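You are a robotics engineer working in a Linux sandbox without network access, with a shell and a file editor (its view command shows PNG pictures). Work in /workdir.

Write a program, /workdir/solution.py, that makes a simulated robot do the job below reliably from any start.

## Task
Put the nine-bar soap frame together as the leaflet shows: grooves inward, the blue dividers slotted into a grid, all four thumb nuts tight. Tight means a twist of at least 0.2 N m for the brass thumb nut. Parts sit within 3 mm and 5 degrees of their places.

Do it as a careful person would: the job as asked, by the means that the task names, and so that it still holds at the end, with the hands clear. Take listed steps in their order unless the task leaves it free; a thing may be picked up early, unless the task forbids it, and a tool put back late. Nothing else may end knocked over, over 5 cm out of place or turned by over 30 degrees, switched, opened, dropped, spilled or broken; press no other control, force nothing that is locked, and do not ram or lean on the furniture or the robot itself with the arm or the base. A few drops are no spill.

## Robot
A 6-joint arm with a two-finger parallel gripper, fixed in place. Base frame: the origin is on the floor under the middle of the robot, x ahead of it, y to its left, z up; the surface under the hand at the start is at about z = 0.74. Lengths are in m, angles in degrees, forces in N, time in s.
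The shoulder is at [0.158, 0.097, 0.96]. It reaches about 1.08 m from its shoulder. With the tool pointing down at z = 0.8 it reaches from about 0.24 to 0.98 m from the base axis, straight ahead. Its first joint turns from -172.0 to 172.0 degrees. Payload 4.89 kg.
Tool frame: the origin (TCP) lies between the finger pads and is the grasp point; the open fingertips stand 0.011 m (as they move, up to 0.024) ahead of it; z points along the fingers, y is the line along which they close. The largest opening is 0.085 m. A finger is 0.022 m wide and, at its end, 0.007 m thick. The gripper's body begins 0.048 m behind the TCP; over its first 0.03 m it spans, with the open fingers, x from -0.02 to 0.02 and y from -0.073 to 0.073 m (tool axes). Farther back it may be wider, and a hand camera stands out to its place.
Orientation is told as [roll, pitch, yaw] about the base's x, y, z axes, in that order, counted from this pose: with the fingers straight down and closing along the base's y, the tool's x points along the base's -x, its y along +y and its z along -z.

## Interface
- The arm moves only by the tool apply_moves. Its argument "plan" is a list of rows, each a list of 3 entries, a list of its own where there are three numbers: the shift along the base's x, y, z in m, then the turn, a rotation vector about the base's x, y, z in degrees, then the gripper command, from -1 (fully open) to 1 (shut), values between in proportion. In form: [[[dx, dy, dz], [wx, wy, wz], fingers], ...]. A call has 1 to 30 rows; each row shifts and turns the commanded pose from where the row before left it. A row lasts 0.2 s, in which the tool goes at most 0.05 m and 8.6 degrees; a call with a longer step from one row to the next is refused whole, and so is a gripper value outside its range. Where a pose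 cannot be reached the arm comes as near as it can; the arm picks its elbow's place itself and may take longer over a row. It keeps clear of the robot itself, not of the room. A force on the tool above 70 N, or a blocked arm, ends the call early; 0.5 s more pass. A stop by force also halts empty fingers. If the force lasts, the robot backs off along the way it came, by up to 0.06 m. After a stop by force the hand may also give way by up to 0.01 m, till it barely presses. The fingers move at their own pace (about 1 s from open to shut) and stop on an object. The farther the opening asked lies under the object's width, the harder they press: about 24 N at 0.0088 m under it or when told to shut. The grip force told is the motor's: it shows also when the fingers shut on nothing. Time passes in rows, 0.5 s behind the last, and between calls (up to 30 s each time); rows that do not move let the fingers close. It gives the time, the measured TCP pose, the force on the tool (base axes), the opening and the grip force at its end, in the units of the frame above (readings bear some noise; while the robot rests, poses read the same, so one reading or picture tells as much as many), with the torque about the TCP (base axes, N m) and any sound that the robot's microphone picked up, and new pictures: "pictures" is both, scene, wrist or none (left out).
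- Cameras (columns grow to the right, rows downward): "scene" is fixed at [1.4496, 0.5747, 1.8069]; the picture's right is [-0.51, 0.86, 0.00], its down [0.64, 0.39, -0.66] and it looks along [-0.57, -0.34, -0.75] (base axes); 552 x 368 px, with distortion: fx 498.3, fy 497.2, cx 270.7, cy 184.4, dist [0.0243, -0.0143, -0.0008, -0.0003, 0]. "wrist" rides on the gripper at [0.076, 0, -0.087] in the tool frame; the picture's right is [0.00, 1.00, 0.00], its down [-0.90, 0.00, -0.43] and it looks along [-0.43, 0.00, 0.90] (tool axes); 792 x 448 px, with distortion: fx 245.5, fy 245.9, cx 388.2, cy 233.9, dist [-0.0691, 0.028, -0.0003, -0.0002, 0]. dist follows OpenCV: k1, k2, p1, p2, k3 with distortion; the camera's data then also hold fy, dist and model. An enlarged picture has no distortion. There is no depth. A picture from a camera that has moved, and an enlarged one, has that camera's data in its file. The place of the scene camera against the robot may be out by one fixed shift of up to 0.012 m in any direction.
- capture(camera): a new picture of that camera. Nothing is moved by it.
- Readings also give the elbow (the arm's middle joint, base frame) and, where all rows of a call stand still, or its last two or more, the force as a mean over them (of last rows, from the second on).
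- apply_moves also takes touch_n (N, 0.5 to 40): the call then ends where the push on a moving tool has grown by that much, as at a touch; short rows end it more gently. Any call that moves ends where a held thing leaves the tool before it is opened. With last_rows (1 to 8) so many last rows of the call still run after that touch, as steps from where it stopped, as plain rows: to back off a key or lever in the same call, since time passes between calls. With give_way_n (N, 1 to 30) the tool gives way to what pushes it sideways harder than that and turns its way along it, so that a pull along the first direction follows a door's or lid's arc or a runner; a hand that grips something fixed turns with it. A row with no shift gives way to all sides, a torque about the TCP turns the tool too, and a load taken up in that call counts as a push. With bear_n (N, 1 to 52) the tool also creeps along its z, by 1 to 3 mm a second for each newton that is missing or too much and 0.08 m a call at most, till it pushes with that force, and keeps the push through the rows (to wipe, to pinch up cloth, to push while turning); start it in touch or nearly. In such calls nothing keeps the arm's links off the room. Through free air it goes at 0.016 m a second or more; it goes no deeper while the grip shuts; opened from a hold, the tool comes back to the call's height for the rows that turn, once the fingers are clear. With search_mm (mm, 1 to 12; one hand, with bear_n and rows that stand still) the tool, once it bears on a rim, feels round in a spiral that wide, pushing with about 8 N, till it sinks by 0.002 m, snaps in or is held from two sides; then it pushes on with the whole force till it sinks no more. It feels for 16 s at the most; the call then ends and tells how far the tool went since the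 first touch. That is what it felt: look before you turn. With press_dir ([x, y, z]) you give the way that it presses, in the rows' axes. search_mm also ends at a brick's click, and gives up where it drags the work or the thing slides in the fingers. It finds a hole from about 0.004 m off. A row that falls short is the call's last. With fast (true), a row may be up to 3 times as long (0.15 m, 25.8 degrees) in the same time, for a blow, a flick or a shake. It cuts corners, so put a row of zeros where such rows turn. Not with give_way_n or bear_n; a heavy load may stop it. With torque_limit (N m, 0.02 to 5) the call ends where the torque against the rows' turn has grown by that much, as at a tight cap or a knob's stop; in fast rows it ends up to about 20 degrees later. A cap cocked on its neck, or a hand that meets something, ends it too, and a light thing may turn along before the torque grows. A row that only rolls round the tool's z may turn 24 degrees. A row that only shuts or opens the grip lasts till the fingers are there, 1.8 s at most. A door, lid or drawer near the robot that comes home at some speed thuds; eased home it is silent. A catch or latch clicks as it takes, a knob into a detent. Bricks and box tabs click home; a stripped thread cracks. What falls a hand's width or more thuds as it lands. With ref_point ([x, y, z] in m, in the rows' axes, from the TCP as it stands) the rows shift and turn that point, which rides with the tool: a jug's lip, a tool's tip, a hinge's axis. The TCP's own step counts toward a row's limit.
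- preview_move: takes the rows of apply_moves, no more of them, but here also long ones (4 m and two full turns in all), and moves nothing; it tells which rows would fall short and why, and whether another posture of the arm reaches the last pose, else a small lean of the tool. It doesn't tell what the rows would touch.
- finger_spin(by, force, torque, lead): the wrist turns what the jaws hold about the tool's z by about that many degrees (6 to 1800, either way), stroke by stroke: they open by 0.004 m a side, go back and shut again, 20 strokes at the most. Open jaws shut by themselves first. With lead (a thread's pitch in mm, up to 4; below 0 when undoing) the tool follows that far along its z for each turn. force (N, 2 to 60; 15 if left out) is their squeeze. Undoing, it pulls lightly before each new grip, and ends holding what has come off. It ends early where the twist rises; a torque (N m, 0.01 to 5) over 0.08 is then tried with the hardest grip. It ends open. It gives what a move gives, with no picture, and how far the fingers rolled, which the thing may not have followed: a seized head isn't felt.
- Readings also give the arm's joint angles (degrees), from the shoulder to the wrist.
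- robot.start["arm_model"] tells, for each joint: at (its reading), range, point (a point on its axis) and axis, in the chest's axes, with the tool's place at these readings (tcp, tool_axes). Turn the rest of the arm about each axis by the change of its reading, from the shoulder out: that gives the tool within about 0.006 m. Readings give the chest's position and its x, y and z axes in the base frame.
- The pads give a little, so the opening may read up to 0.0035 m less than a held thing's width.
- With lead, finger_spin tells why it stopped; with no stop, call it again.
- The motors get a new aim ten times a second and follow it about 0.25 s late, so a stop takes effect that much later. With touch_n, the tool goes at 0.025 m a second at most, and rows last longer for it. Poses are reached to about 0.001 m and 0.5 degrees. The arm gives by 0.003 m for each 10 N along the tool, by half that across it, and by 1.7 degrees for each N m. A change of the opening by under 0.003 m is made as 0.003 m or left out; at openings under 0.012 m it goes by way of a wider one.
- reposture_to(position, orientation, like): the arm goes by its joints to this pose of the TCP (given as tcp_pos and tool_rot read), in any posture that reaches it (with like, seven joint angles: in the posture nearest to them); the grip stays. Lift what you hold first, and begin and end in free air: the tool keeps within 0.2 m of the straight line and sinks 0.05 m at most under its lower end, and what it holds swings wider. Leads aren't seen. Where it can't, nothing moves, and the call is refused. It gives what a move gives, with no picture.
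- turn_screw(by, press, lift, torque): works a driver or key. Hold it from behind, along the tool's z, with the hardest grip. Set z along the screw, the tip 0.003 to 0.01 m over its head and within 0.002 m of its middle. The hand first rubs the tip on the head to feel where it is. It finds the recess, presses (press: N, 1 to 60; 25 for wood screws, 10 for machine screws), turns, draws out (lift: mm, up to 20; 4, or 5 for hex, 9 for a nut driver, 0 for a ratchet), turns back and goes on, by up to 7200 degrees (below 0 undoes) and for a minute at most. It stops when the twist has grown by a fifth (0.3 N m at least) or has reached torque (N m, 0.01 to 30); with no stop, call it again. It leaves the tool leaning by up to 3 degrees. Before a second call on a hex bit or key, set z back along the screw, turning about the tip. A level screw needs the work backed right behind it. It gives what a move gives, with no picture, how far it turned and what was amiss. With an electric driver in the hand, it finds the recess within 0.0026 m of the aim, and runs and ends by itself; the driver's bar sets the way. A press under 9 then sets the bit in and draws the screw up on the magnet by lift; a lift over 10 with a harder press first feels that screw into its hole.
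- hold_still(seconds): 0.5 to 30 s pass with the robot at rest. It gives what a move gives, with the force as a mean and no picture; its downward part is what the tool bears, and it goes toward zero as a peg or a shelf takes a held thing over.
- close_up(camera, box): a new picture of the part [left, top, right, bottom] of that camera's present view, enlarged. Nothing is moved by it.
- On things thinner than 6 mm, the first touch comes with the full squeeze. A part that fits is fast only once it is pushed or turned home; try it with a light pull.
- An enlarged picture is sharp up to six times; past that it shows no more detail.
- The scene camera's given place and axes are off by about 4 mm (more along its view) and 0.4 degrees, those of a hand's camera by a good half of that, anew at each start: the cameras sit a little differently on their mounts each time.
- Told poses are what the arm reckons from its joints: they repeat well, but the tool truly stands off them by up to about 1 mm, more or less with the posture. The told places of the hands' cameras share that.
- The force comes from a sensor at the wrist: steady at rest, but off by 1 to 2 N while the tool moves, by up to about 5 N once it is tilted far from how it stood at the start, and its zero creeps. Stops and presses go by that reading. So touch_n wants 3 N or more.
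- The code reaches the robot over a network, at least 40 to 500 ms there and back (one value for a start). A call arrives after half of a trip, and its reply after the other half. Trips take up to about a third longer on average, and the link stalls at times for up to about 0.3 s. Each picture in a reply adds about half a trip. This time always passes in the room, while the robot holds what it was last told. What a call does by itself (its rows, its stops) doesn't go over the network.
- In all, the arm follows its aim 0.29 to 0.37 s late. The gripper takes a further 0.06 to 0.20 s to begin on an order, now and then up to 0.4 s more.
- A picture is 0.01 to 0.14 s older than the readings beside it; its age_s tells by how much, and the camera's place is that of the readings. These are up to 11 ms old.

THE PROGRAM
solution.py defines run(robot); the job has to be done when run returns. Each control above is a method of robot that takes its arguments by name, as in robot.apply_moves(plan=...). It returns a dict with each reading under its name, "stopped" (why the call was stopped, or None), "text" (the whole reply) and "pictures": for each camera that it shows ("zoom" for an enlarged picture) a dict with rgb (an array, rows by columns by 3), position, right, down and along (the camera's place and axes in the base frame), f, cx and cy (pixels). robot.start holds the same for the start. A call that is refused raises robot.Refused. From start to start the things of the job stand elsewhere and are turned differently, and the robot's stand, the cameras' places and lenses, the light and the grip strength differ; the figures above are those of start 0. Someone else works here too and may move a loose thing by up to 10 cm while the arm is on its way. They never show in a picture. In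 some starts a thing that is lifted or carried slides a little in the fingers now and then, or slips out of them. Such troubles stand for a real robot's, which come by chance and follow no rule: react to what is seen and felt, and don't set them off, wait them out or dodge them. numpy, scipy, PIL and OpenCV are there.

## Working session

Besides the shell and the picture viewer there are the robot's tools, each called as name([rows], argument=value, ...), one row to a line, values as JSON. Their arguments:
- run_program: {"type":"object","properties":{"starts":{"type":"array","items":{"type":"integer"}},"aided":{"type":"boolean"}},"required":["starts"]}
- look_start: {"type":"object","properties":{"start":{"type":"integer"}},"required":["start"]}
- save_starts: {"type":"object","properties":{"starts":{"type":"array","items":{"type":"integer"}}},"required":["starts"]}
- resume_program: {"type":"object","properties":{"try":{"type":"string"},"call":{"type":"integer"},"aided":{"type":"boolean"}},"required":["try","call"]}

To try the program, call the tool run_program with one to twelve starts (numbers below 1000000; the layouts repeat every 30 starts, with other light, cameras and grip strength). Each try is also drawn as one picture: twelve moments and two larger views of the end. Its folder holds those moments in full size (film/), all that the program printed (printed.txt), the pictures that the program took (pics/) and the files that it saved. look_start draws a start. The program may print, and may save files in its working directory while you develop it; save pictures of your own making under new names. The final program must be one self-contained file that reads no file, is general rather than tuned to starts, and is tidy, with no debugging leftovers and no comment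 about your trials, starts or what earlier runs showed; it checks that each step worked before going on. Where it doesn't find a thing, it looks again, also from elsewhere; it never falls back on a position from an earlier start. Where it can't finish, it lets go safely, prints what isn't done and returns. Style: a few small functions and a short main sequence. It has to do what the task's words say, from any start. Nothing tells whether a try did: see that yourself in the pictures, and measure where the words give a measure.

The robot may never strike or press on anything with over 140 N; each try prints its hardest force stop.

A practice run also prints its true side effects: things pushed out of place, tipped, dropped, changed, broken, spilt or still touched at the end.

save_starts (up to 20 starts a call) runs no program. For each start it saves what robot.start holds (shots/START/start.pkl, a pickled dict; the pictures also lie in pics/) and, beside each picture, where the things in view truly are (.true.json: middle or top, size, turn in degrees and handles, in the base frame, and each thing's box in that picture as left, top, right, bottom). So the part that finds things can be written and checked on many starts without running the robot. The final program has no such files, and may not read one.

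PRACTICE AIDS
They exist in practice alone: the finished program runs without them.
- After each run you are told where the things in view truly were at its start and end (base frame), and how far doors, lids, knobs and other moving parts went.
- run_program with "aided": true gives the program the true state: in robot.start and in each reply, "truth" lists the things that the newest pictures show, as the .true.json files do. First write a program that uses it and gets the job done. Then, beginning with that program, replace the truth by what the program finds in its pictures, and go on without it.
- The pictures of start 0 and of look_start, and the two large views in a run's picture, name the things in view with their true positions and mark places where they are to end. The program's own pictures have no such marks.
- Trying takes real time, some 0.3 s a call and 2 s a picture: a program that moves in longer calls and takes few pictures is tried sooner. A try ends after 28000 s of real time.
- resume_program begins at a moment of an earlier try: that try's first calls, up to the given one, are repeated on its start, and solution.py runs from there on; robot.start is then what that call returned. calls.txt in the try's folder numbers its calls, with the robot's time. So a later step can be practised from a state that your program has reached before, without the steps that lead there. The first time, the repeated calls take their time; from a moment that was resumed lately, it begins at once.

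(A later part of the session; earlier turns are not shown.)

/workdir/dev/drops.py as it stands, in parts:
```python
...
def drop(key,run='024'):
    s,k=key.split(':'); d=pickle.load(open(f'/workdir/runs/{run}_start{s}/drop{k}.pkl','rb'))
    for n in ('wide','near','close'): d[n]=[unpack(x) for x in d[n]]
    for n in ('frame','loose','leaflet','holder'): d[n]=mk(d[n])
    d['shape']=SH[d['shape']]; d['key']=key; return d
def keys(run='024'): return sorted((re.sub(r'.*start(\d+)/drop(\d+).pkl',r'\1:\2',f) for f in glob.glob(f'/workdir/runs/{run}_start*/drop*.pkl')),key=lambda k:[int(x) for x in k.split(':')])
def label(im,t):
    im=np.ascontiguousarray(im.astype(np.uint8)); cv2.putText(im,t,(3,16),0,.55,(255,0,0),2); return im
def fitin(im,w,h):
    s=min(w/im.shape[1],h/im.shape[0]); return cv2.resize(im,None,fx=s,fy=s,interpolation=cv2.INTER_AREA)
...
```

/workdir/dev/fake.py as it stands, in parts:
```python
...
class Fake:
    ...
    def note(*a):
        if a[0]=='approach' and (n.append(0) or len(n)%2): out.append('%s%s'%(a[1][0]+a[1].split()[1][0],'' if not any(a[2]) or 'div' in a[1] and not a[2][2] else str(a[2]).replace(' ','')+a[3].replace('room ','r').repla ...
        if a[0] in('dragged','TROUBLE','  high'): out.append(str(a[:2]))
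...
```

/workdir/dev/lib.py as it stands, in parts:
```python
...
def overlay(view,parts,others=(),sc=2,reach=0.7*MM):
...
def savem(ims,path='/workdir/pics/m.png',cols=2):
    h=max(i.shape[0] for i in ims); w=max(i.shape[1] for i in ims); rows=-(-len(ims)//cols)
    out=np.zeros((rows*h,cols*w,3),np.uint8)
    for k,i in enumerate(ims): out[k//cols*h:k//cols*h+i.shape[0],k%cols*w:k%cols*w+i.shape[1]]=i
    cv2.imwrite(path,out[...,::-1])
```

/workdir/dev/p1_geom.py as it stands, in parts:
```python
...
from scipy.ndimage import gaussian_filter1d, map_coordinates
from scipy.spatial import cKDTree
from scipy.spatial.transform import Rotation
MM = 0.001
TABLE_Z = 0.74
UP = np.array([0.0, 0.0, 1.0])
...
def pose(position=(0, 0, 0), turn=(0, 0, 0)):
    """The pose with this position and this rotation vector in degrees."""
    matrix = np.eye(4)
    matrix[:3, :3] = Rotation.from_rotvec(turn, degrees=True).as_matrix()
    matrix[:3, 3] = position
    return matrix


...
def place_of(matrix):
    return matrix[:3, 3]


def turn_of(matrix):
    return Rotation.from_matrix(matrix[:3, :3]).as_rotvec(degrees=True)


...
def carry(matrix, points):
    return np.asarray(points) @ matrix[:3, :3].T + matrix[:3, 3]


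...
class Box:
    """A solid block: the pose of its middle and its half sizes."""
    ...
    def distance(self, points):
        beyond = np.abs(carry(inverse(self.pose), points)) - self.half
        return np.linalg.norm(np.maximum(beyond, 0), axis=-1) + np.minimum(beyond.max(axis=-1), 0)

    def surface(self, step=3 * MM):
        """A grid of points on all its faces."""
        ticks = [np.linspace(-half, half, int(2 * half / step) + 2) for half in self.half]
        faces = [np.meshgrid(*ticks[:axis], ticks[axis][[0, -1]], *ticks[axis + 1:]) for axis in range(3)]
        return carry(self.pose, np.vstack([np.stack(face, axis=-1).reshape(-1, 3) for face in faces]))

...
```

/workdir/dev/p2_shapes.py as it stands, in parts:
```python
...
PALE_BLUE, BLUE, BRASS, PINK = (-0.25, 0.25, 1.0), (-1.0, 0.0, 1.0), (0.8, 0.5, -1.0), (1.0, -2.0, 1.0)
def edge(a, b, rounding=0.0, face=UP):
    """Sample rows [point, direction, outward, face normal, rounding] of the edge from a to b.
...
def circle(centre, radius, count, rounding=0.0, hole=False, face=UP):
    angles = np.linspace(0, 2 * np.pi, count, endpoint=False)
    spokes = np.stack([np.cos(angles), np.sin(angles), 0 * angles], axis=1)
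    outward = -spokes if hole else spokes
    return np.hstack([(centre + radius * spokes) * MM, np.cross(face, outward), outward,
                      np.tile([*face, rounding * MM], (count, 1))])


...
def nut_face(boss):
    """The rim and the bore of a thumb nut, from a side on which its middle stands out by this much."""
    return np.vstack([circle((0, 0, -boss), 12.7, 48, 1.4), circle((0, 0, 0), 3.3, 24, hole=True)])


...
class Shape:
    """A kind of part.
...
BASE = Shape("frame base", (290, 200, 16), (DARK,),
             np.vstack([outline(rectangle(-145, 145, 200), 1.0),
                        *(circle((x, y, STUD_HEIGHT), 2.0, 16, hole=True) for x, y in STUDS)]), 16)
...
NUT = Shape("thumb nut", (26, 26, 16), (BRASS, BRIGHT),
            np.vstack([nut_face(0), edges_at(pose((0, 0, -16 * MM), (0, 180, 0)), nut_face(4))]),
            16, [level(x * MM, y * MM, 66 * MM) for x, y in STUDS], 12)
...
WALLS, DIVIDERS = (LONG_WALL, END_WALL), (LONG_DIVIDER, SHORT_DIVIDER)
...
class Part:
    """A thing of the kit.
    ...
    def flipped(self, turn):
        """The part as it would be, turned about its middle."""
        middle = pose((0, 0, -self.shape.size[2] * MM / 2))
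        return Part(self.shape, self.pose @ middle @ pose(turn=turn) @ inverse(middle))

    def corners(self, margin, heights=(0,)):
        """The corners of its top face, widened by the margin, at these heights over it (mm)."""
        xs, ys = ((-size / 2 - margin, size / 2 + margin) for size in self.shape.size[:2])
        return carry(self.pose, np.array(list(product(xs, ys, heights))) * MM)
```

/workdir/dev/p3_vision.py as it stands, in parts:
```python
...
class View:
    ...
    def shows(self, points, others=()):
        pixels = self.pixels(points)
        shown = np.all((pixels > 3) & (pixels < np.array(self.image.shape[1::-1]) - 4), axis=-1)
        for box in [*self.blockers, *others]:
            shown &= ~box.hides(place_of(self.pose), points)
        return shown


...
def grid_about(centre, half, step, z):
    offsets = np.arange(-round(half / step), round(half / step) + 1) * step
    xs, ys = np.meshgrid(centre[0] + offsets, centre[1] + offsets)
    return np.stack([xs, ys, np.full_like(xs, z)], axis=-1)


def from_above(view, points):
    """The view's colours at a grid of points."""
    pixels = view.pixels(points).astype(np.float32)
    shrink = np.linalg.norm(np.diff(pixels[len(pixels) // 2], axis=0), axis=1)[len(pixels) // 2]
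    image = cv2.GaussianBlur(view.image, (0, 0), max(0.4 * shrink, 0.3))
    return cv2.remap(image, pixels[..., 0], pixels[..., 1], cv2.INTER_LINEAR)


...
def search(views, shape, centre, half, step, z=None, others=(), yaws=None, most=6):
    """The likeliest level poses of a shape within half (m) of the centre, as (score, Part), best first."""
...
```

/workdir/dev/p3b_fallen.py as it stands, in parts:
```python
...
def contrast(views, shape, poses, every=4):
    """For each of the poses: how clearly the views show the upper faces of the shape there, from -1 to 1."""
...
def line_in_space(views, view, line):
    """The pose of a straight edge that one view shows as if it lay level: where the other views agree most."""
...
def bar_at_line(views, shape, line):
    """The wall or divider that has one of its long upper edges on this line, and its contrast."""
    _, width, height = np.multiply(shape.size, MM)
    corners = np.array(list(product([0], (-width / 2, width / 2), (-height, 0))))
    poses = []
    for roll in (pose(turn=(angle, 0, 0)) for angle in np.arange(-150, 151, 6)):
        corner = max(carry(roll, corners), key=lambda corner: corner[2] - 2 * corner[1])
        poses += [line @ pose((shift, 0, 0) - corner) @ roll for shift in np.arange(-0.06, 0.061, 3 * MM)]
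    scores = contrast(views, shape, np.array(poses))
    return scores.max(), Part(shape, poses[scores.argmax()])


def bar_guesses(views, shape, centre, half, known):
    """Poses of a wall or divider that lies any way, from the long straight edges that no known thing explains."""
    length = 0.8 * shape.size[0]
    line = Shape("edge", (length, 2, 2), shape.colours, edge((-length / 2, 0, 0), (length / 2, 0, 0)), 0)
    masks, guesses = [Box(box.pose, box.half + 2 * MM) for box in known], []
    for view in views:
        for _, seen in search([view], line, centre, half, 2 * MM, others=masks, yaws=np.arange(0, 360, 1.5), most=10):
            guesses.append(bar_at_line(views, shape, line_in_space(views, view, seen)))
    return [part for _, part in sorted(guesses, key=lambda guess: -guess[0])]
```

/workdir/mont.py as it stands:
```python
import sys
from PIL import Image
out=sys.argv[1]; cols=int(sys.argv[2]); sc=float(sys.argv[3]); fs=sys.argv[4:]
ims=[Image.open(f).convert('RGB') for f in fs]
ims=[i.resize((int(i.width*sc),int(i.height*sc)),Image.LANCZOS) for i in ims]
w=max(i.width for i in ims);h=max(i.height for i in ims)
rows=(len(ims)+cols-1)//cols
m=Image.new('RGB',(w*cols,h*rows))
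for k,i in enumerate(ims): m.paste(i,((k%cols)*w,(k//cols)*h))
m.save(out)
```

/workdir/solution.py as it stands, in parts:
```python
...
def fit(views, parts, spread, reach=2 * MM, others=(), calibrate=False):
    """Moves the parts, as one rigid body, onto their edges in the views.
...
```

View /workdir/pics/m2.png

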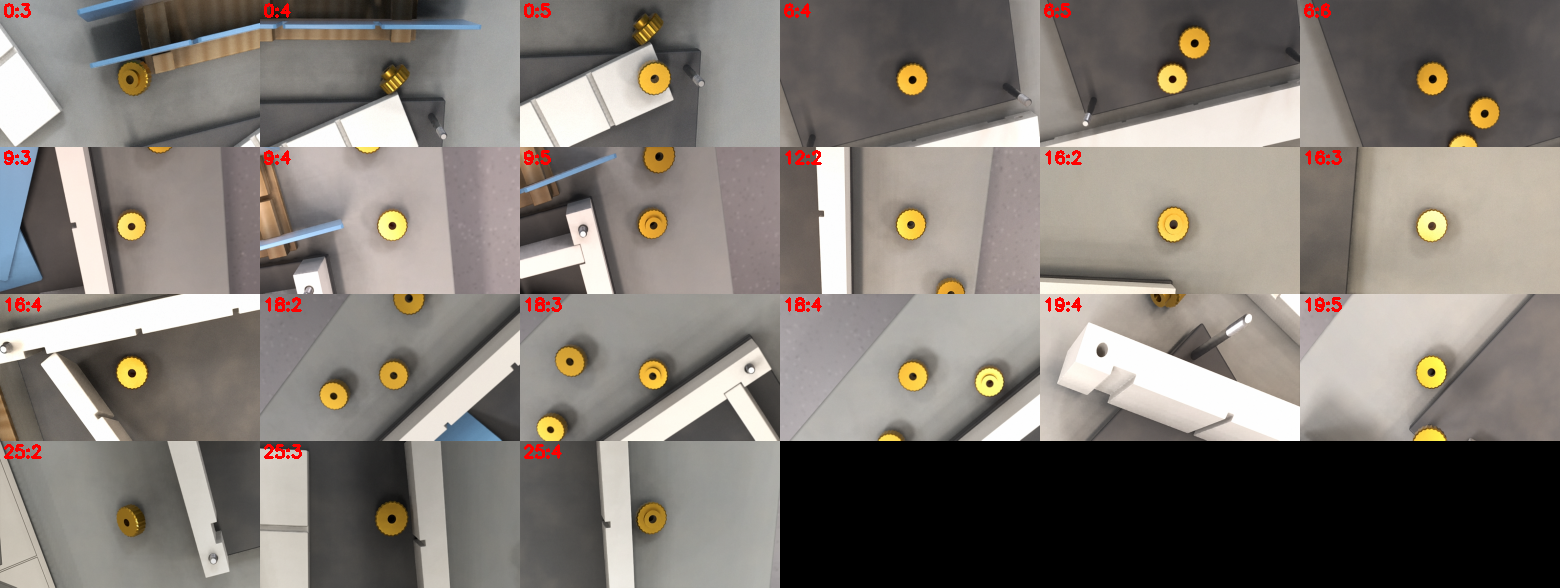

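```bash
cd /workdir/dev
python3 - <<'E'
import re
s=open('p3b_fallen.py').read()
s=s.replace('''    for roll in (pose(turn=(angle, 0, 0)) for angle in np.arange(-150, 151, 6)):
''','''    for roll in (pose(turn=(angle, 0, 0)) for angle in range(-150, 151, 6) if not 0 < abs(angle) < 30):
''')
s=s[:s.index('def bar_guesses')]+'''def fit_freely(views, part, others):
    """Fits a part that lies any way. How a standing divider leans can't be told from its narrow top."""
    on_edge = part.shape in DIVIDERS and abs(part.pose[2, 1]) < TURNED_UP
    match = fit(views, [part], (5, 5, 5, 0.01 if on_edge else 8, 4, 4), 5 * MM, others)
    return match.min() + contrast(views, part.shape, part.pose[None], 1)[0]


def stray_bar(views, shape, centre, half, known):
    """A wall or divider that lies any way, found by the long straight edges that no known thing explains; or None."""
    length = 0.8 * shape.size[0]
    line = Shape("edge", (length, 2, 2), shape.colours, edge((-length / 2, 0, 0), (length / 2, 0, 0)), 0)
    masks, guesses = [Box(box.pose, box.half + 2 * MM) for box in known], []
    for view in views:
        for _, seen in search([view], line, centre, half, 2 * MM, others=masks, yaws=np.arange(0, 360, 1.5), most=10):
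            guesses.append(bar_at_line(views, shape, line_in_space(views, view, seen)))
    guesses = sorted(guesses, key=lambda guess: -guess[0])[:10] + search(views, shape, centre, half, 2 * MM, most=4)
    best, least = None, 1.2
    for _, part in guesses:
        score, points = fit_freely(views, part, known), part.box().surface(8 * MM)
        is_free = all(box.distance(points).min() > -6 * MM and part.box().distance(place_of(box.pose)) > 0
                      for box in known)
        if score > least and is_free and points[:, 2].min() > TABLE_Z - 5 * MM:
            best, least = part, score
    note('stray', shape.name, round(least, 2), best and (best.middle(), turn_of(best.pose)))  #DBG
    return best


def is_brass(colours):
    yellow = -colours @ np.float32(PINK)
    return yellow > np.median(yellow) + 20


def brass_spot(views, centre, half, known):
    """The point, at any height, where the views show the most brass that no known thing explains; or None."""
    masks, best, least = [Box(box.pose, box.half + 3 * MM) for box in known], None, 0.15
    for z in np.arange(TABLE_Z + 0.01, TABLE_Z + 0.1, 8 * MM):
        points, share = grid_about(centre, half, 3 * MM, z), 0
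        for view in views:
            brass = is_brass(from_above(view, points))
            brass[brass] = view.shows(points[brass], masks)
            share = share + cv2.blur(np.float32(brass), (9, 9)) / len(views)
        if share.max() > least:
            best, least = points[np.unravel_index(share.argmax(), share.shape)], share.max()
    return best


def nut_by_outline(views, spot):
    """The nut whose outline, in all the views, fits the patch of brass at this spot."""
    fan, reaches = circle((0, 0, 0), 1, 24)[:, 6:8].T, []
    for view in views:
        patches = cv2.connectedComponents(np.uint8(is_brass(view.image)))[1].T
        pixels = np.argwhere(patches)
        nearest = pixels[np.linalg.norm(pixels - view.pixels(spot), axis=1).argmin()]
        reaches.append((np.argwhere(patches == patches[tuple(nearest)]) @ fan).max(axis=0))
    rims = np.vstack([circle((0, 0, z), radius, 24)[:, :3] for z, radius in ((7.5, 13), (-3.5, 13), (-8, 7))])

    def misfit(change):
        points = carry(pose(spot + change[:3] * MM, (*change[3:], 0)), rims)
        return np.concatenate([(view.pixels(points) @ fan).max(axis=0) - reach for view, reach in zip(views, reaches)])

    starts = [(0, 0, 0, *(tilt * way)) for tilt in (40, 90) for way in fan.T[::3]]
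    best = min((least_squares(misfit, start, loss="cauchy") for start in starts), key=lambda found: found.cost)
    note('outline', round(best.cost), best.x)  #DBG
    return Part(NUT, pose(spot + best.x[:3] * MM, (*best.x[3:], 0)) @ pose((0, 0, 8 * MM)))


def stray_nut(views, centre, half, known):
    """A thumb nut that lies any way, or None."""
    spot = brass_spot(views, centre, half, known)
    if spot is None:
        return None
    ways = [Part(NUT, pose(spot + rise * MM * UP)).flipped((0, turn, 0)) for rise in (-3, 3, 9) for turn in (0, 180)]
    matches = [fit(views, [way], (5, 5, 5, 0.01, 0.01, 0.01), 5 * MM, known).mean() for way in ways]
    note('stray nut', spot, np.array(matches))  #DBG
    return ways[np.argmax(matches)] if max(matches) > 0.7 else nut_by_outline(views, spot)


def stray_part(views, shape, centre, half, known):
    return stray_nut(views, centre, half, known) if shape is NUT else stray_bar(views, shape, centre, half, known)


def come_to_rest(part):
    """Sets a part that was found to lie nearly flat on the table or on the base exactly so."""
    points, middle = part.corners(0, (0, -part.shape.size[2])), part.middle()
    axis = np.abs(part.pose[2, :3]).argmax()
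    turn = np.degrees(np.cross(part.pose[:3, axis] * np.sign(part.pose[2, axis]), UP))
    for floor in (TABLE_Z, TABLE_Z + BASE.rest * MM):
        motion = pose((*middle[:2], floor + part.shape.size[axis] * MM / 2), turn) @ pose(-middle)
        if np.linalg.norm(carry(motion, points) - points, axis=1).max() < 3.5 * MM:
            part.pose = motion @ part.pose


'''
open('p3b_fallen.py','w').write(s)
s=open('p1_geom.py').read()
s=s.replace("from scipy.spatial import cKDTree","from scipy.optimize import least_squares\nfrom scipy.spatial import cKDTree")
open('p1_geom.py','w').write(s)
E
cat > t11.py <<'E'
from drops import *
import time, lib, sys
from multiprocessing import Pool
def job(k):
    d=drop(k); shape=d['shape']; t=time.process_time(); out=[]
    lib.note=lambda *a: out.append(' '.join(map(str,a)))
    known=[p.box() for p in d['frame'][1:]+d['loose']+d['leaflet']]
    tr=[t for t in d['truth'].values() if shape.name in t['name']]
    if not d['new'] or len(d['close'])<3: return k+' no close',None
    c=np.array(d['new'][0]['centre'])
    # earlier strays of this run count as known
    for t_ in tr:
        if np.linalg.norm(t_['centre']-c)>.004 and shape is NUT: known.append(Box(pose(t_['centre']),np.array([13,13,10])*MM))
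    s=''
    if shape is NUT:
        g=brass_spot(d['wide'],d['at'],.4,known); s='wide %s'%(g is not None and np.round((g-c)/MM))
    p=stray_part(d['close'],shape,c+(.005,-.005,0),.05,known)
    if not p: return '%s NONE %s'%(k,out),None
    e0=np.round((p.middle()-c)/MM,1); come_to_rest(p)
    return '%s %s %.0fs %s err %s>%s tilt %.0f/%d %s'%(k,shape.name,time.process_time()-t,s,e0,np.round((p.middle()-c)/MM,1),np.degrees(np.arccos(np.clip(p.pose[2,2],-1,1))),d['new'][0]['tilt'],' | '.join(out)),label(fitin(overlay(d['close'][1],[p],known,sc=1,reach=1.3*MM),400,300),k)
if __name__=='__main__':
    ks=sys.argv[2:] or [k for k in keys() if (drop(k)['shape'] is NUT)==(sys.argv[1]=='nut') and k!='6:3']
    ims=[]
    for o,im in Pool(2).imap(job,ks):
        print(o,flush=True)
        if im is not None: ims.append(im)
    savem(ims,cols=5)
E
time python3 t11.py nut
```

```text
0:3 thumb nut 2s wide [ 17. 242.   6.] err [-0.5  0.6 -2. ]>[-0.5  0.6 -2. ] tilt 170/159 stray nut [0.49 0.   0.75] [0.56 0.56 0.58 0.57 0.56 0.58] | outline 50 [   0.47   -0.38   -0.05 -116.68 -124.18]
0:4 thumb nut 2s wide [-85. 117.   5.] err [1.5 1.3 0.4]>[1.5 1.3 0.4] tilt 98/89 stray nut [0.53 0.13 0.75] [0.56 0.53 0.46 0.47 0.52 0.51] | outline 97 [  2.47   0.31   3.37  57.19 -79.17]
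0:5 thumb nut 1s wide [-1.  2.  3.] err [-0.4  0.8  0.4]>[-0.4  0.8  0.4] tilt 0/0 stray nut [0.57 0.13 0.78] [0.99 0.91 0.99 0.91 0.99 0.91]
6:4 thumb nut 1s wide [1. 1. 2.] err [ 0.5  1.  -0.2]>[0.5 1.  0. ] tilt 0/0 stray nut [0.9  0.02 0.76] [1.   0.95 1.   0.95 1.   0.96]
6:5 thumb nut 1s wide [ 2. -1. -6.] err [0.2 0.3 0.2]>[0.2 0.3 0. ] tilt 0/0 stray nut [0.92 0.   0.77] [1.   0.95 1.   0.96 1.   0.96]
6:6 thumb nut 1s wide [63. 14. 10.] err [36.5 37.4  1.2]>[36.5 37.4  0. ] tilt 180/0 stray nut [0.89 0.03 0.77] [0.98 1.   0.95 1.   0.18 0.21]
9:3 thumb nut 1s wide [-218.   34.   10.] err [-0.4  0.3  0.9]>[-0.4  0.3  0. ] tilt 0/0 stray nut [0.86 0.02 0.76] [1. 1. 1. 1. 1. 1.]
9:4 thumb nut 1s wide [ 1. -1.  2.] err [-0.1  0.2  0.4]>[-0.1  0.2 -0. ] tilt 0/0 stray nut [0.64 0.05 0.75] [0.99 0.99 0.99 0.99 0.99 0.99]
9:5 thumb nut 1s wide [162. -19.  10.] err [-0.6  0.6  0.1]>[-0.6  0.6  0. ] tilt 180/180 stray nut [0.7  0.04 0.75] [0.79 0.98 0.79 0.98 0.79 0.98]
12:2 thumb nut 2s wide [-2. -0.  2.] err [59.  38.1  3.7]>[59.  38.1  3.7] tilt 47/0 stray nut [0.83 0.23 0.77] [0.33 0.32 0.14 0.14 0.54 0.52] | outline 81 [  3.04  -7.94 -14.26 -33.63  32.52]
16:2 thumb nut 1s wide [1. 2. 2.] err [-0.2  0.7 -0.4]>[-0.2  0.7  0. ] tilt 180/180 stray nut [ 0.51 -0.24  0.75] [0.82 1.   0.82 1.   0.82 1.  ]
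16:3 thumb nut 1s wide [ 1. -1. 10.] err [-0.1  0.4 -0.2]>[-0.1  0.4  0. ] tilt 0/0 stray nut [ 0.67 -0.31  0.75] [1.   0.98 1.   0.98 1.   0.98]
16:4 thumb nut 1s wide [-2.  1.  2.] err [-0.2  0.7  0. ]>[-0.2  0.7  0. ] tilt 0/0 stray nut [ 0.43 -0.44  0.77] [1.   0.99 1.   0.99 1.   0.99]
18:2 thumb nut 1s wide [2. 2. 2.] err [ 51.2 -27.1   0.2]>[ 51.2 -27.1   0. ] tilt 0/0 stray nut [0.51 0.44 0.76] [1.   1.   0.12 0.81 0.1  0.12]
18:3 thumb nut 1s wide [104. -20.  10.] err [0.9 1.5 0.7]>[0.9 1.5 0. ] tilt 180/180 stray nut [0.35 0.49 0.75] [0.82 0.99 0.82 0.99 0.82 0.99]
18:4 thumb nut 1s wide [64. 30. 10.] err [1.3 1.8 0.9]>[1.3 1.8 0. ] tilt 0/0 stray nut [0.4  0.44 0.75] [1. 1. 1. 1. 1. 1.]
19:4 thumb nut 1s wide [ 225. -160.   77.] err [ 1.6 -3.   5.7]>[ 1.6 -3.   5.7] tilt 180/90 stray nut [0.45 0.28 0.76] [0.74 0.48 0.68 0.74 0.35 0.73]
19:5 thumb nut 1s wide [ 1. -1.  2.] err [ 0.2 -1.2  0.2]>[ 0.2 -1.2  0. ] tilt 0/0 stray nut [0.63 0.12 0.75] [1. 1. 1. 1. 1. 1.]
25:2 thumb nut 2s wide [-252.  289.   16.] err [ 1.1 -5.1  0.3]>[ 1.1 -5.1  0.3] tilt 102/37 stray nut [ 0.86 -0.14  0.75] [0.48 0.5  0.48 0.48 0.48 0.46] | outline 85 [   2.08   -0.14    0.26 -101.85  -10.28]
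25:3 thumb nut 1s wide [-45. 149.  -6.] err [-0.4 -0.6  1. ]>[-0.4 -0.6 -0. ] tilt 0/0 stray nut [0.71 0.08 0.75] [1.   1.   1.   1.   1.   0.99]
25:4 thumb nut 1s wide [-134.   90.   10.] err [-0.2  0.3  0.1]>[-0.2  0.3  0. ] tilt 180/180 stray nut [0.81 0.14 0.75] [0.88 1.   0.89 1.   0.89 1.  ]
real	0m17.397s
user	0m30.162s
sys	0m0.982s
```

View /workdir/pics/m.png

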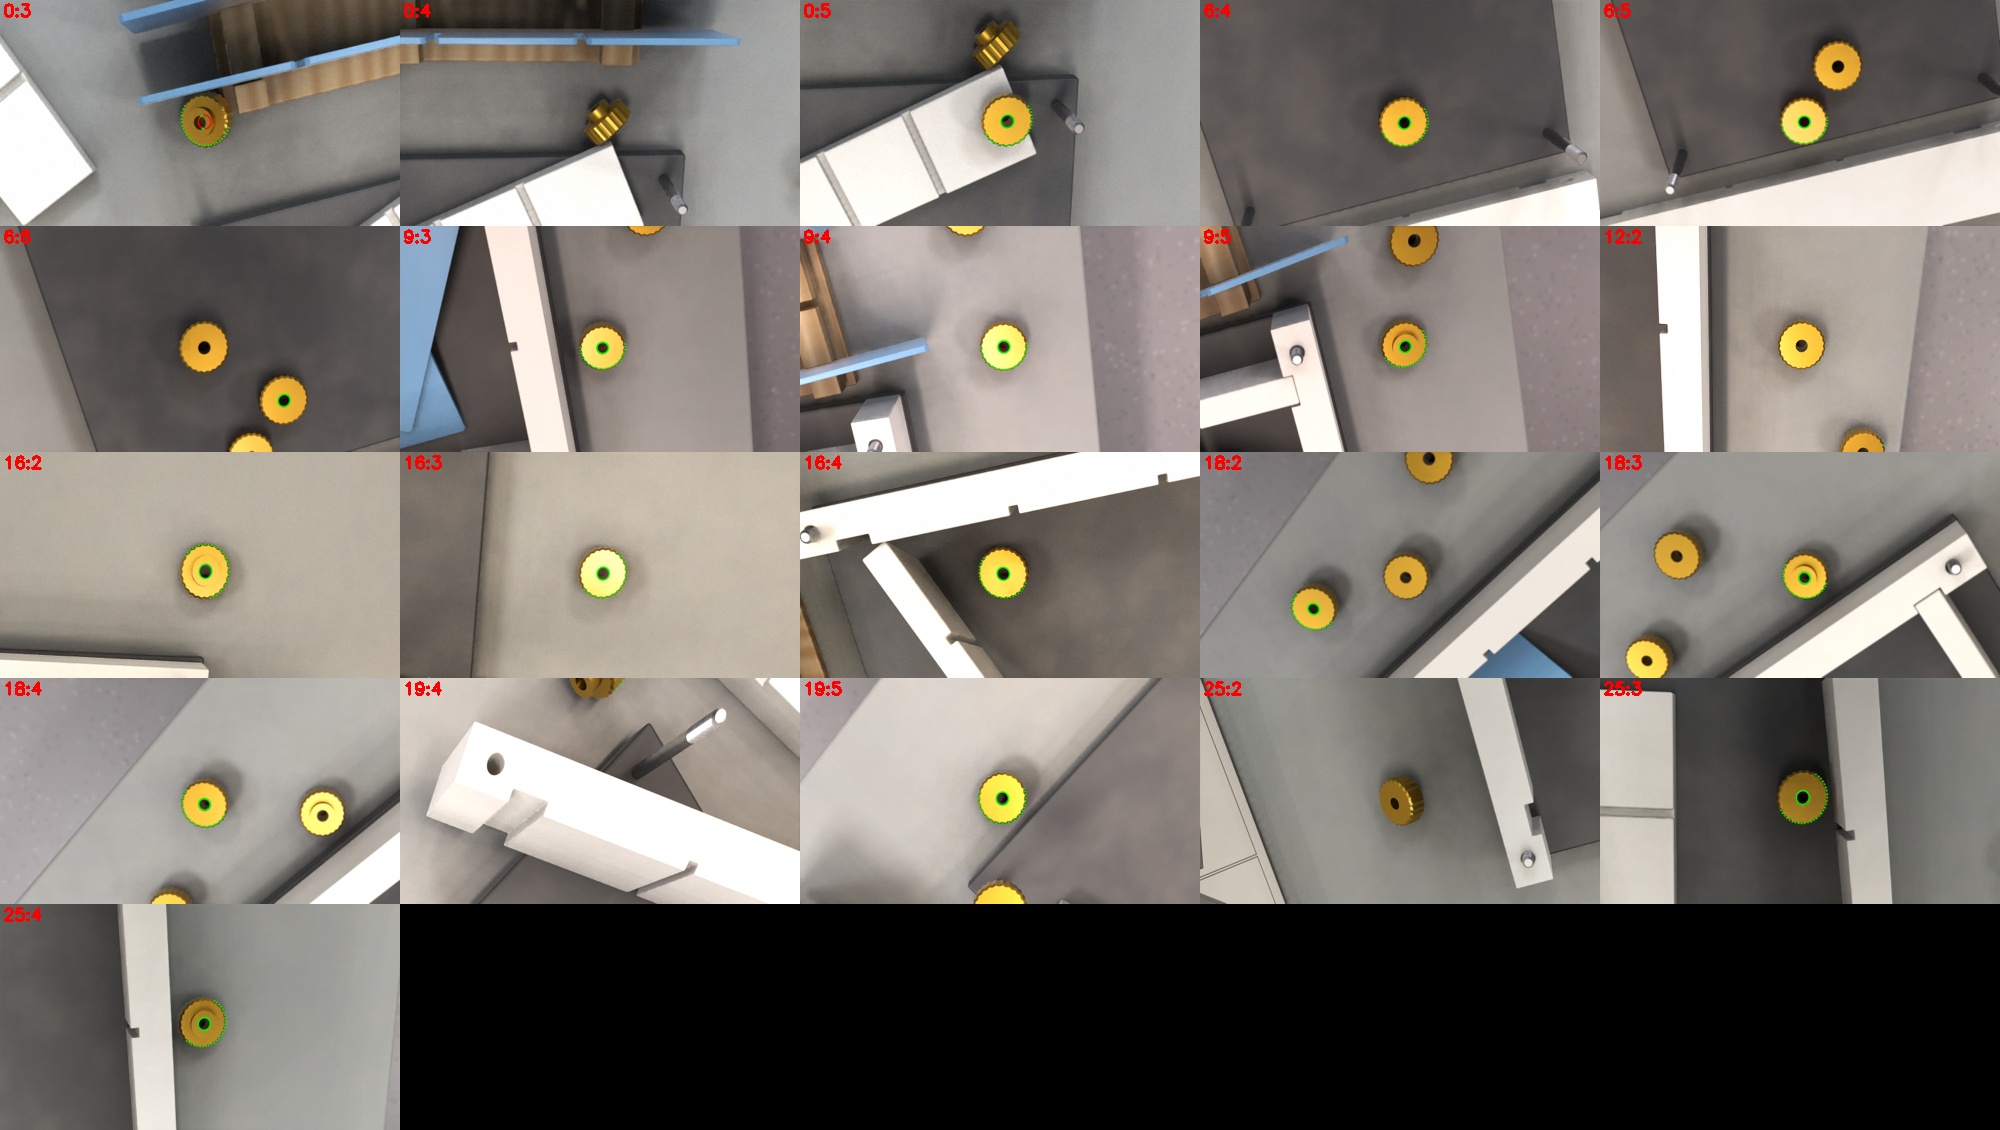

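```bash
cd /workdir/dev; cat > t12.py <<'E'
from drops import *
ims=[]
for k in ['0:3','9:3','25:2','19:4']:
    d=drop(k); v=d['wide'][1]; im=v.image.copy(); ims.append(label(im,k)); m=is_brass(v.image); im=im*.4; im[m]=(255,0,255); ims.append(label(im,k))
savem(ims,'/workdir/pics/m1.png',2)
ims=[]
for k in ['0:3','0:4','25:2','19:4']:
    d=drop(k)
    for v in d['close']:
        c=v.pixels(np.array(d['new'][0]['centre'])).astype(int); a=max(c[1]-90,0); b=max(c[0]-90,0)
        im=v.image.copy(); m=is_brass(v.image); i2=im*.4; i2[m]=(255,0,255)
        ims+= [label(im[a:a+180,b:b+180],k),label(i2[a:a+180,b:b+180],k)]
savem(ims,'/workdir/pics/m2.png',6)
E
python3 t12.py
```

```text
(no output)
```

View /workdir/pics/m1.png

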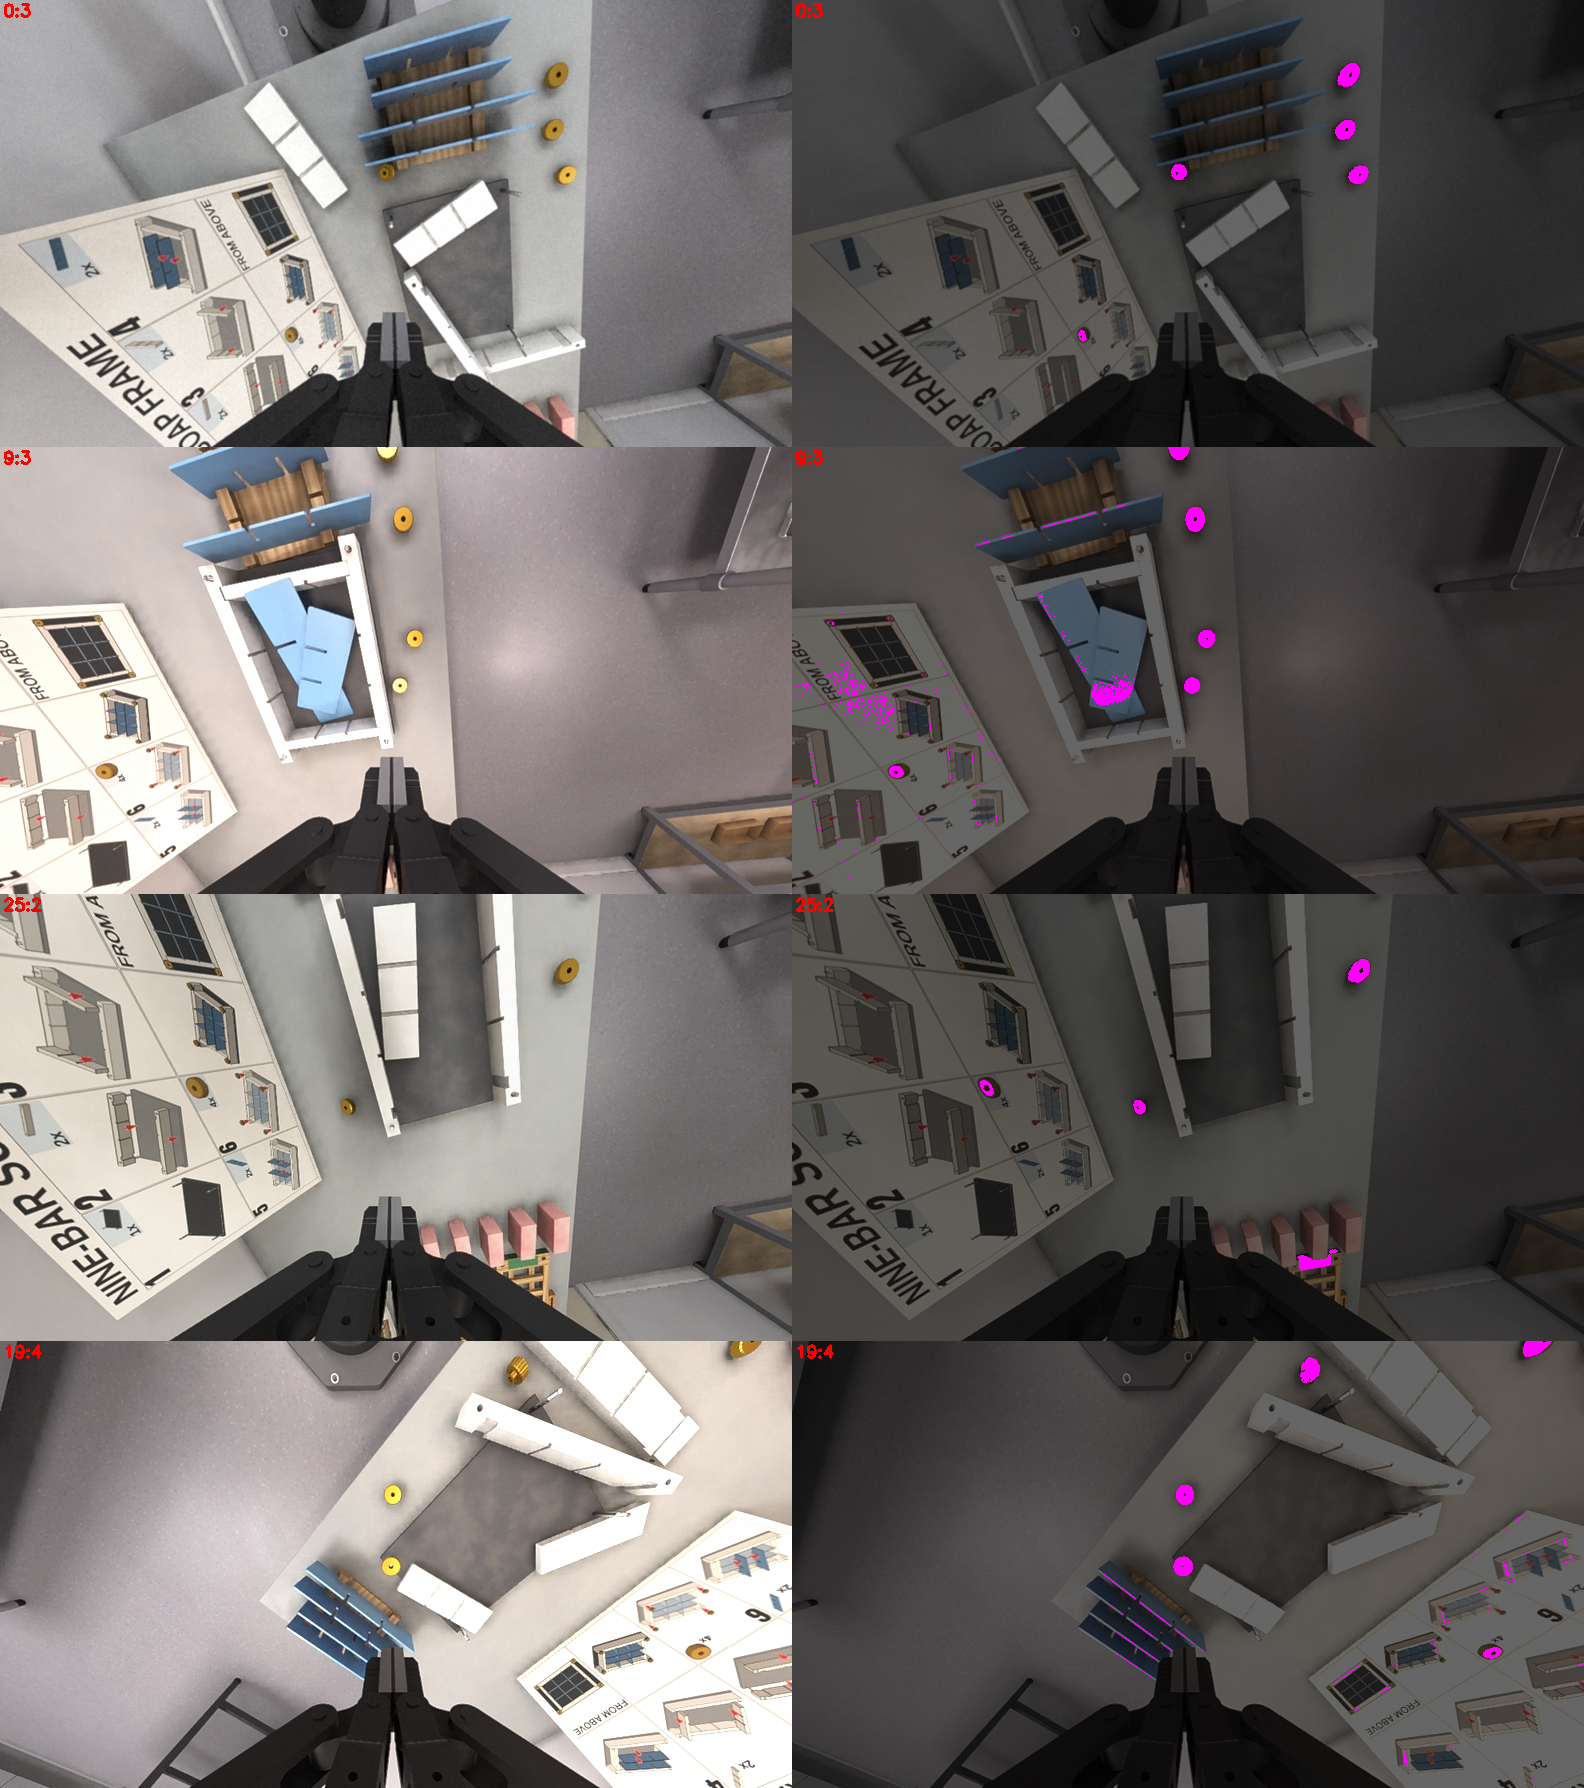

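View /workdir/pics/m2.png

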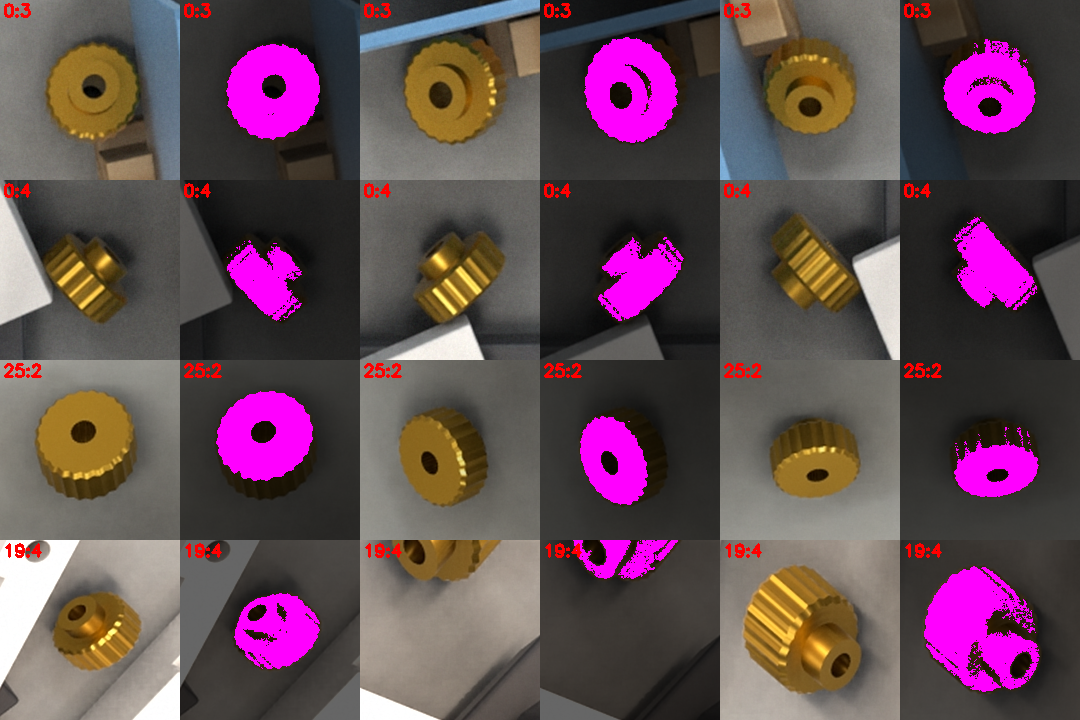

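```bash
cd /workdir/dev; python3 - <<'E'
s=open('p3b_fallen.py').read()
a=s.index('def is_brass'); b=s.index('def nut_by_outline')
s=s[:a]+'''def brass_in(view, known):
    """Which pixels have the hue of brass and don't belong to a known thing."""
    image = cv2.GaussianBlur(view.image, (0, 0), 1)
    red, green, blue = np.moveaxis(image * image.mean() / np.median(image, axis=(0, 1)), -1, 0)
    hue = (green - blue) / np.maximum(red - blue, 1)
    brass = np.uint8((red - blue > 0.3 * red + 5) & (hue > 0.58) & (hue < 1.4))
    for box in known:
        corners = view.pixels(Box(box.pose, box.half + 2 * MM).surface(0.1))
        cv2.fillConvexPoly(brass, cv2.convexHull(np.int32(corners)), 0)
    return brass


def brass_spot(views, brass, centre, half):
    """The point, at any height, where the views show the most brass; or None."""
    best, least = None, 0.15
    for z in np.arange(TABLE_Z + 0.01, TABLE_Z + 0.1, 8 * MM):
        points = grid_about(centre, half, 3 * MM, z)
        seen = [cv2.remap(mask, np.float32(view.pixels(points)), None, cv2.INTER_NEAREST)
                for view, mask in zip(views, brass)]
        share = cv2.blur(np.mean(seen, axis=0), (9, 9))
        if share.max() > least:
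            best, least = points[np.unravel_index(share.argmax(), share.shape)], share.max()
    return best


def nut_by_outline(views, brass, spot):
    """The nut whose outline, in all the views, fits the patch of brass at this spot."""
    fan, reaches = circle((0, 0, 0), 1, 24)[:, 6:8].T, {}
    for view, mask in zip(views, brass):
        patches = cv2.connectedComponents(mask)[1].T
        if len(pixels := np.argwhere(patches)):
            nearest = pixels[np.linalg.norm(pixels - view.pixels(spot), axis=1).argmin()]
            reaches[view] = (np.argwhere(patches == patches[tuple(nearest)]) @ fan).max(axis=0)
    rims = np.vstack([circle((0, 0, z), radius, 24)[:, :3] for z, radius in ((7.5, 13), (-1.5, 13), (-8, 6))])

    def misfit(change):
        points = carry(pose(spot + change[:3] * MM, (*change[3:], 0)), rims)
        return np.concatenate([(view.pixels(points) @ fan).max(axis=0) - reach for view, reach in reaches.items()])

    starts = [(0, 0, 0, *(tilt * way)) for tilt in (40, 90, 150) for way in fan.T[::4]]
    best = min((least_squares(misfit, start, loss="cauchy") for start in starts), key=lambda found: found.cost)
    note('outline', round(best.cost), best.x)  #DBG
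    return Part(NUT, pose(spot + best.x[:3] * MM, (*best.x[3:], 0)) @ pose((0, 0, 8 * MM)))


def stray_nut(views, centre, half, known):
    """A thumb nut that lies any way, or None."""
    brass = [brass_in(view, [box for box in known if box.half.max() < 0.02 or box.half.min() < 1.2 * MM]) for view in views]
    spot = brass_spot(views, brass, centre, half)
    if spot is None:
        return None
    ways = [Part(NUT, pose(spot + rise * MM * UP)).flipped((0, turn, 0)) for rise in (-3, 3, 9) for turn in (0, 180)]
    matches = [fit(views, [way], (5, 5, 5, 0.01, 0.01, 0.01), 5 * MM, known).mean() for way in ways]
    note('stray nut', spot, np.array(matches))  #DBG
    return ways[np.argmax(matches)] if max(matches) > 0.8 else nut_by_outline(views, brass, spot)


'''+s[s.index('def stray_part'):]
open('p3b_fallen.py','w').write(s)
s=open('p2_shapes.py').read()
s=s.replace("nut_face(4))","nut_face(6))")
open('p2_shapes.py','w').write(s)
s=open('t11.py').read()
s=s.replace("g=brass_spot(d['wide'],d['at'],.4,known)","g=brass_spot(d['wide'],[brass_in(v,[b for b in known if b.half.max()<.02 or b.half.min()<.0012]) for v in d['wide']],d['at'],.4)")
open('t11.py','w').write(s)
s=open('t12.py').read()
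s=s.replace("is_brass(v.image)","brass_in(v,[])>0")
open('t12.py','w').write(s)
E
python3 t11.py nut; python3 t12.py; cd ..; python3 mont.py pics/m3.png 2 0.6 pics/m1.png pics/m2.png
```

```text
0:3 thumb nut 1s wide [-1.  2. -2.] err [-0.2  1.9 -4.1]>[-0.2  1.9 -4.1] tilt 20/159 stray nut [0.49 0.   0.75] [0.56 0.57 0.58 0.58 0.56 0.57] | outline 23 [ 0.8   0.86 -2.11 19.42  2.28]
0:4 thumb nut 1s wide [ 2.  3. -3.] err [-0.3  0.2  1.7]>[-0.3  0.2  1.7] tilt 91/89 stray nut [0.53 0.14 0.75] [0.56 0.53 0.47 0.55 0.45 0.46] | outline 23 [ -2.3   -3.79   4.69 -57.44  70.96]
0:5 thumb nut 1s wide [-1.  2.  3.] err [-0.4  0.8  0.4]>[-0.4  0.8  0.4] tilt 0/0 stray nut [0.57 0.13 0.78] [0.99 0.84 0.99 0.85 0.99 0.85]
6:4 thumb nut 1s wide [1. 1. 2.] err [ 0.5  1.  -0.1]>[0.5 1.  0. ] tilt 0/0 stray nut [0.9  0.02 0.77] [1.   0.85 1.   0.85 1.   0.85]
6:5 thumb nut 1s wide [2. 2. 2.] err [0.2 0.3 0.1]>[0.2 0.3 0. ] tilt 0/0 stray nut [0.92 0.   0.76] [1.   0.86 1.   0.86 1.   0.86]
6:6 thumb nut 1s wide [ 0. -1.  2.] err [-0.   0.   0.7]>[-0.  0.  0.] tilt 0/0 stray nut [ 0.86 -0.02  0.76] [1.   0.99 1.   0.99 1.   0.97]
9:3 thumb nut 1s wide [-272. -194.    2.] err [-0.4  0.3  0.9]>[-0.4  0.3  0. ] tilt 0/0 stray nut [0.86 0.02 0.76] [1.   0.9  1.   0.91 1.   0.91]
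9:4 thumb nut 1s wide [ -47. -157.    2.] err [-0.1  0.2  0.4]>[-0.1  0.2 -0. ] tilt 0/0 stray nut [0.64 0.05 0.75] [0.99 0.96 0.99 0.96 0.99 0.98]
9:5 thumb nut 1s wide [-0.  2.  2.] err [-0.7  0.6  1.2]>[-0.7  0.6  0. ] tilt 180/180 stray nut [0.7  0.04 0.75] [0.79 0.98 0.79 0.98 0.79 0.98]
12:2 thumb nut 1s wide [-2. -0.  2.] err [-0.6 -0.5 -0.6]>[-0.6 -0.5  0. ] tilt 0/0 stray nut [0.77 0.19 0.75] [1.   0.96 1.   0.96 1.   0.96]
16:2 thumb nut 1s wide [ 1. -1.  2.] err [-0.1  0.6  0.8]>[-0.1  0.6 -0. ] tilt 180/180 stray nut [ 0.51 -0.24  0.75] [0.82 1.   0.82 1.   0.82 1.  ]
16:3 thumb nut 1s wide [322. 344.  34.] err [-0.1  0.4 -0.2]>[-0.1  0.4  0. ] tilt 0/0 stray nut [ 0.67 -0.31  0.75] [1.   0.91 1.   0.91 1.   0.92]
16:4 thumb nut 1s wide [-2.  1.  2.] err [-0.2  0.7 -0.1]>[-0.2  0.7  0. ] tilt 0/0 stray nut [ 0.43 -0.44  0.76] [1.   0.95 1.   0.95 1.   0.96]
18:2 thumb nut 1s wide [2. 2. 2.] err [0.6 1.3 1. ]>[0.6 1.3 0. ] tilt 0/0 stray nut [0.46 0.47 0.75] [1.   0.98 1.   0.98 1.   0.97]
18:3 thumb nut 1s wide [2. 4. 2.] err [0.8 1.5 2.2]>[0.8 1.5 0. ] tilt 180/180 stray nut [0.35 0.49 0.76] [0.82 0.99 0.82 0.99 0.82 0.99]
18:4 thumb nut 1s wide [0. 3. 2.] err [1.3 1.8 0.9]>[1.3 1.8 0. ] tilt 0/0 stray nut [0.4  0.44 0.75] [1.   0.9  1.   0.91 1.   0.91]
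19:4 thumb nut 2s wide [ 0. -1.  5.] err [-2.9  1.   2.9]>[-2.9  1.   2.9] tilt 125/90 stray nut [0.45 0.29 0.75] [0.53 0.53 0.59 0.53 0.44 0.55] | outline 91 [ 1.13 -3.04  5.93 85.88 90.7 ]
19:5 thumb nut 1s wide [ 1. -1.  2.] err [ 0.2 -1.2  0.2]>[ 0.2 -1.2  0. ] tilt 0/0 stray nut [0.63 0.12 0.75] [1.   0.94 1.   0.95 1.   0.95]
25:2 thumb nut 2s wide [-0. -2.  0.] err [0.8 0.  1.5]>[0.8 0.  1.5] tilt 37/37 stray nut [ 0.87 -0.13  0.75] [0.43 0.47 0.43 0.47 0.43 0.45] | outline 8 [-1.24  2.01  1.51 36.5  -0.08]
25:3 thumb nut 1s wide [ 0. -1.  2.] err [-0.4 -0.6  1.1]>[-0.4 -0.6 -0. ] tilt 0/0 stray nut [0.71 0.08 0.76] [1.   0.85 1.   0.84 1.   0.84]
25:4 thumb nut 1s wide [ 427. -123.   58.] err [-0.1  0.3  1. ]>[-0.1  0.3  0. ] tilt 180/180 stray nut [0.81 0.14 0.75] [0.89 1.   0.89 1.   0.89 1.  ]
```

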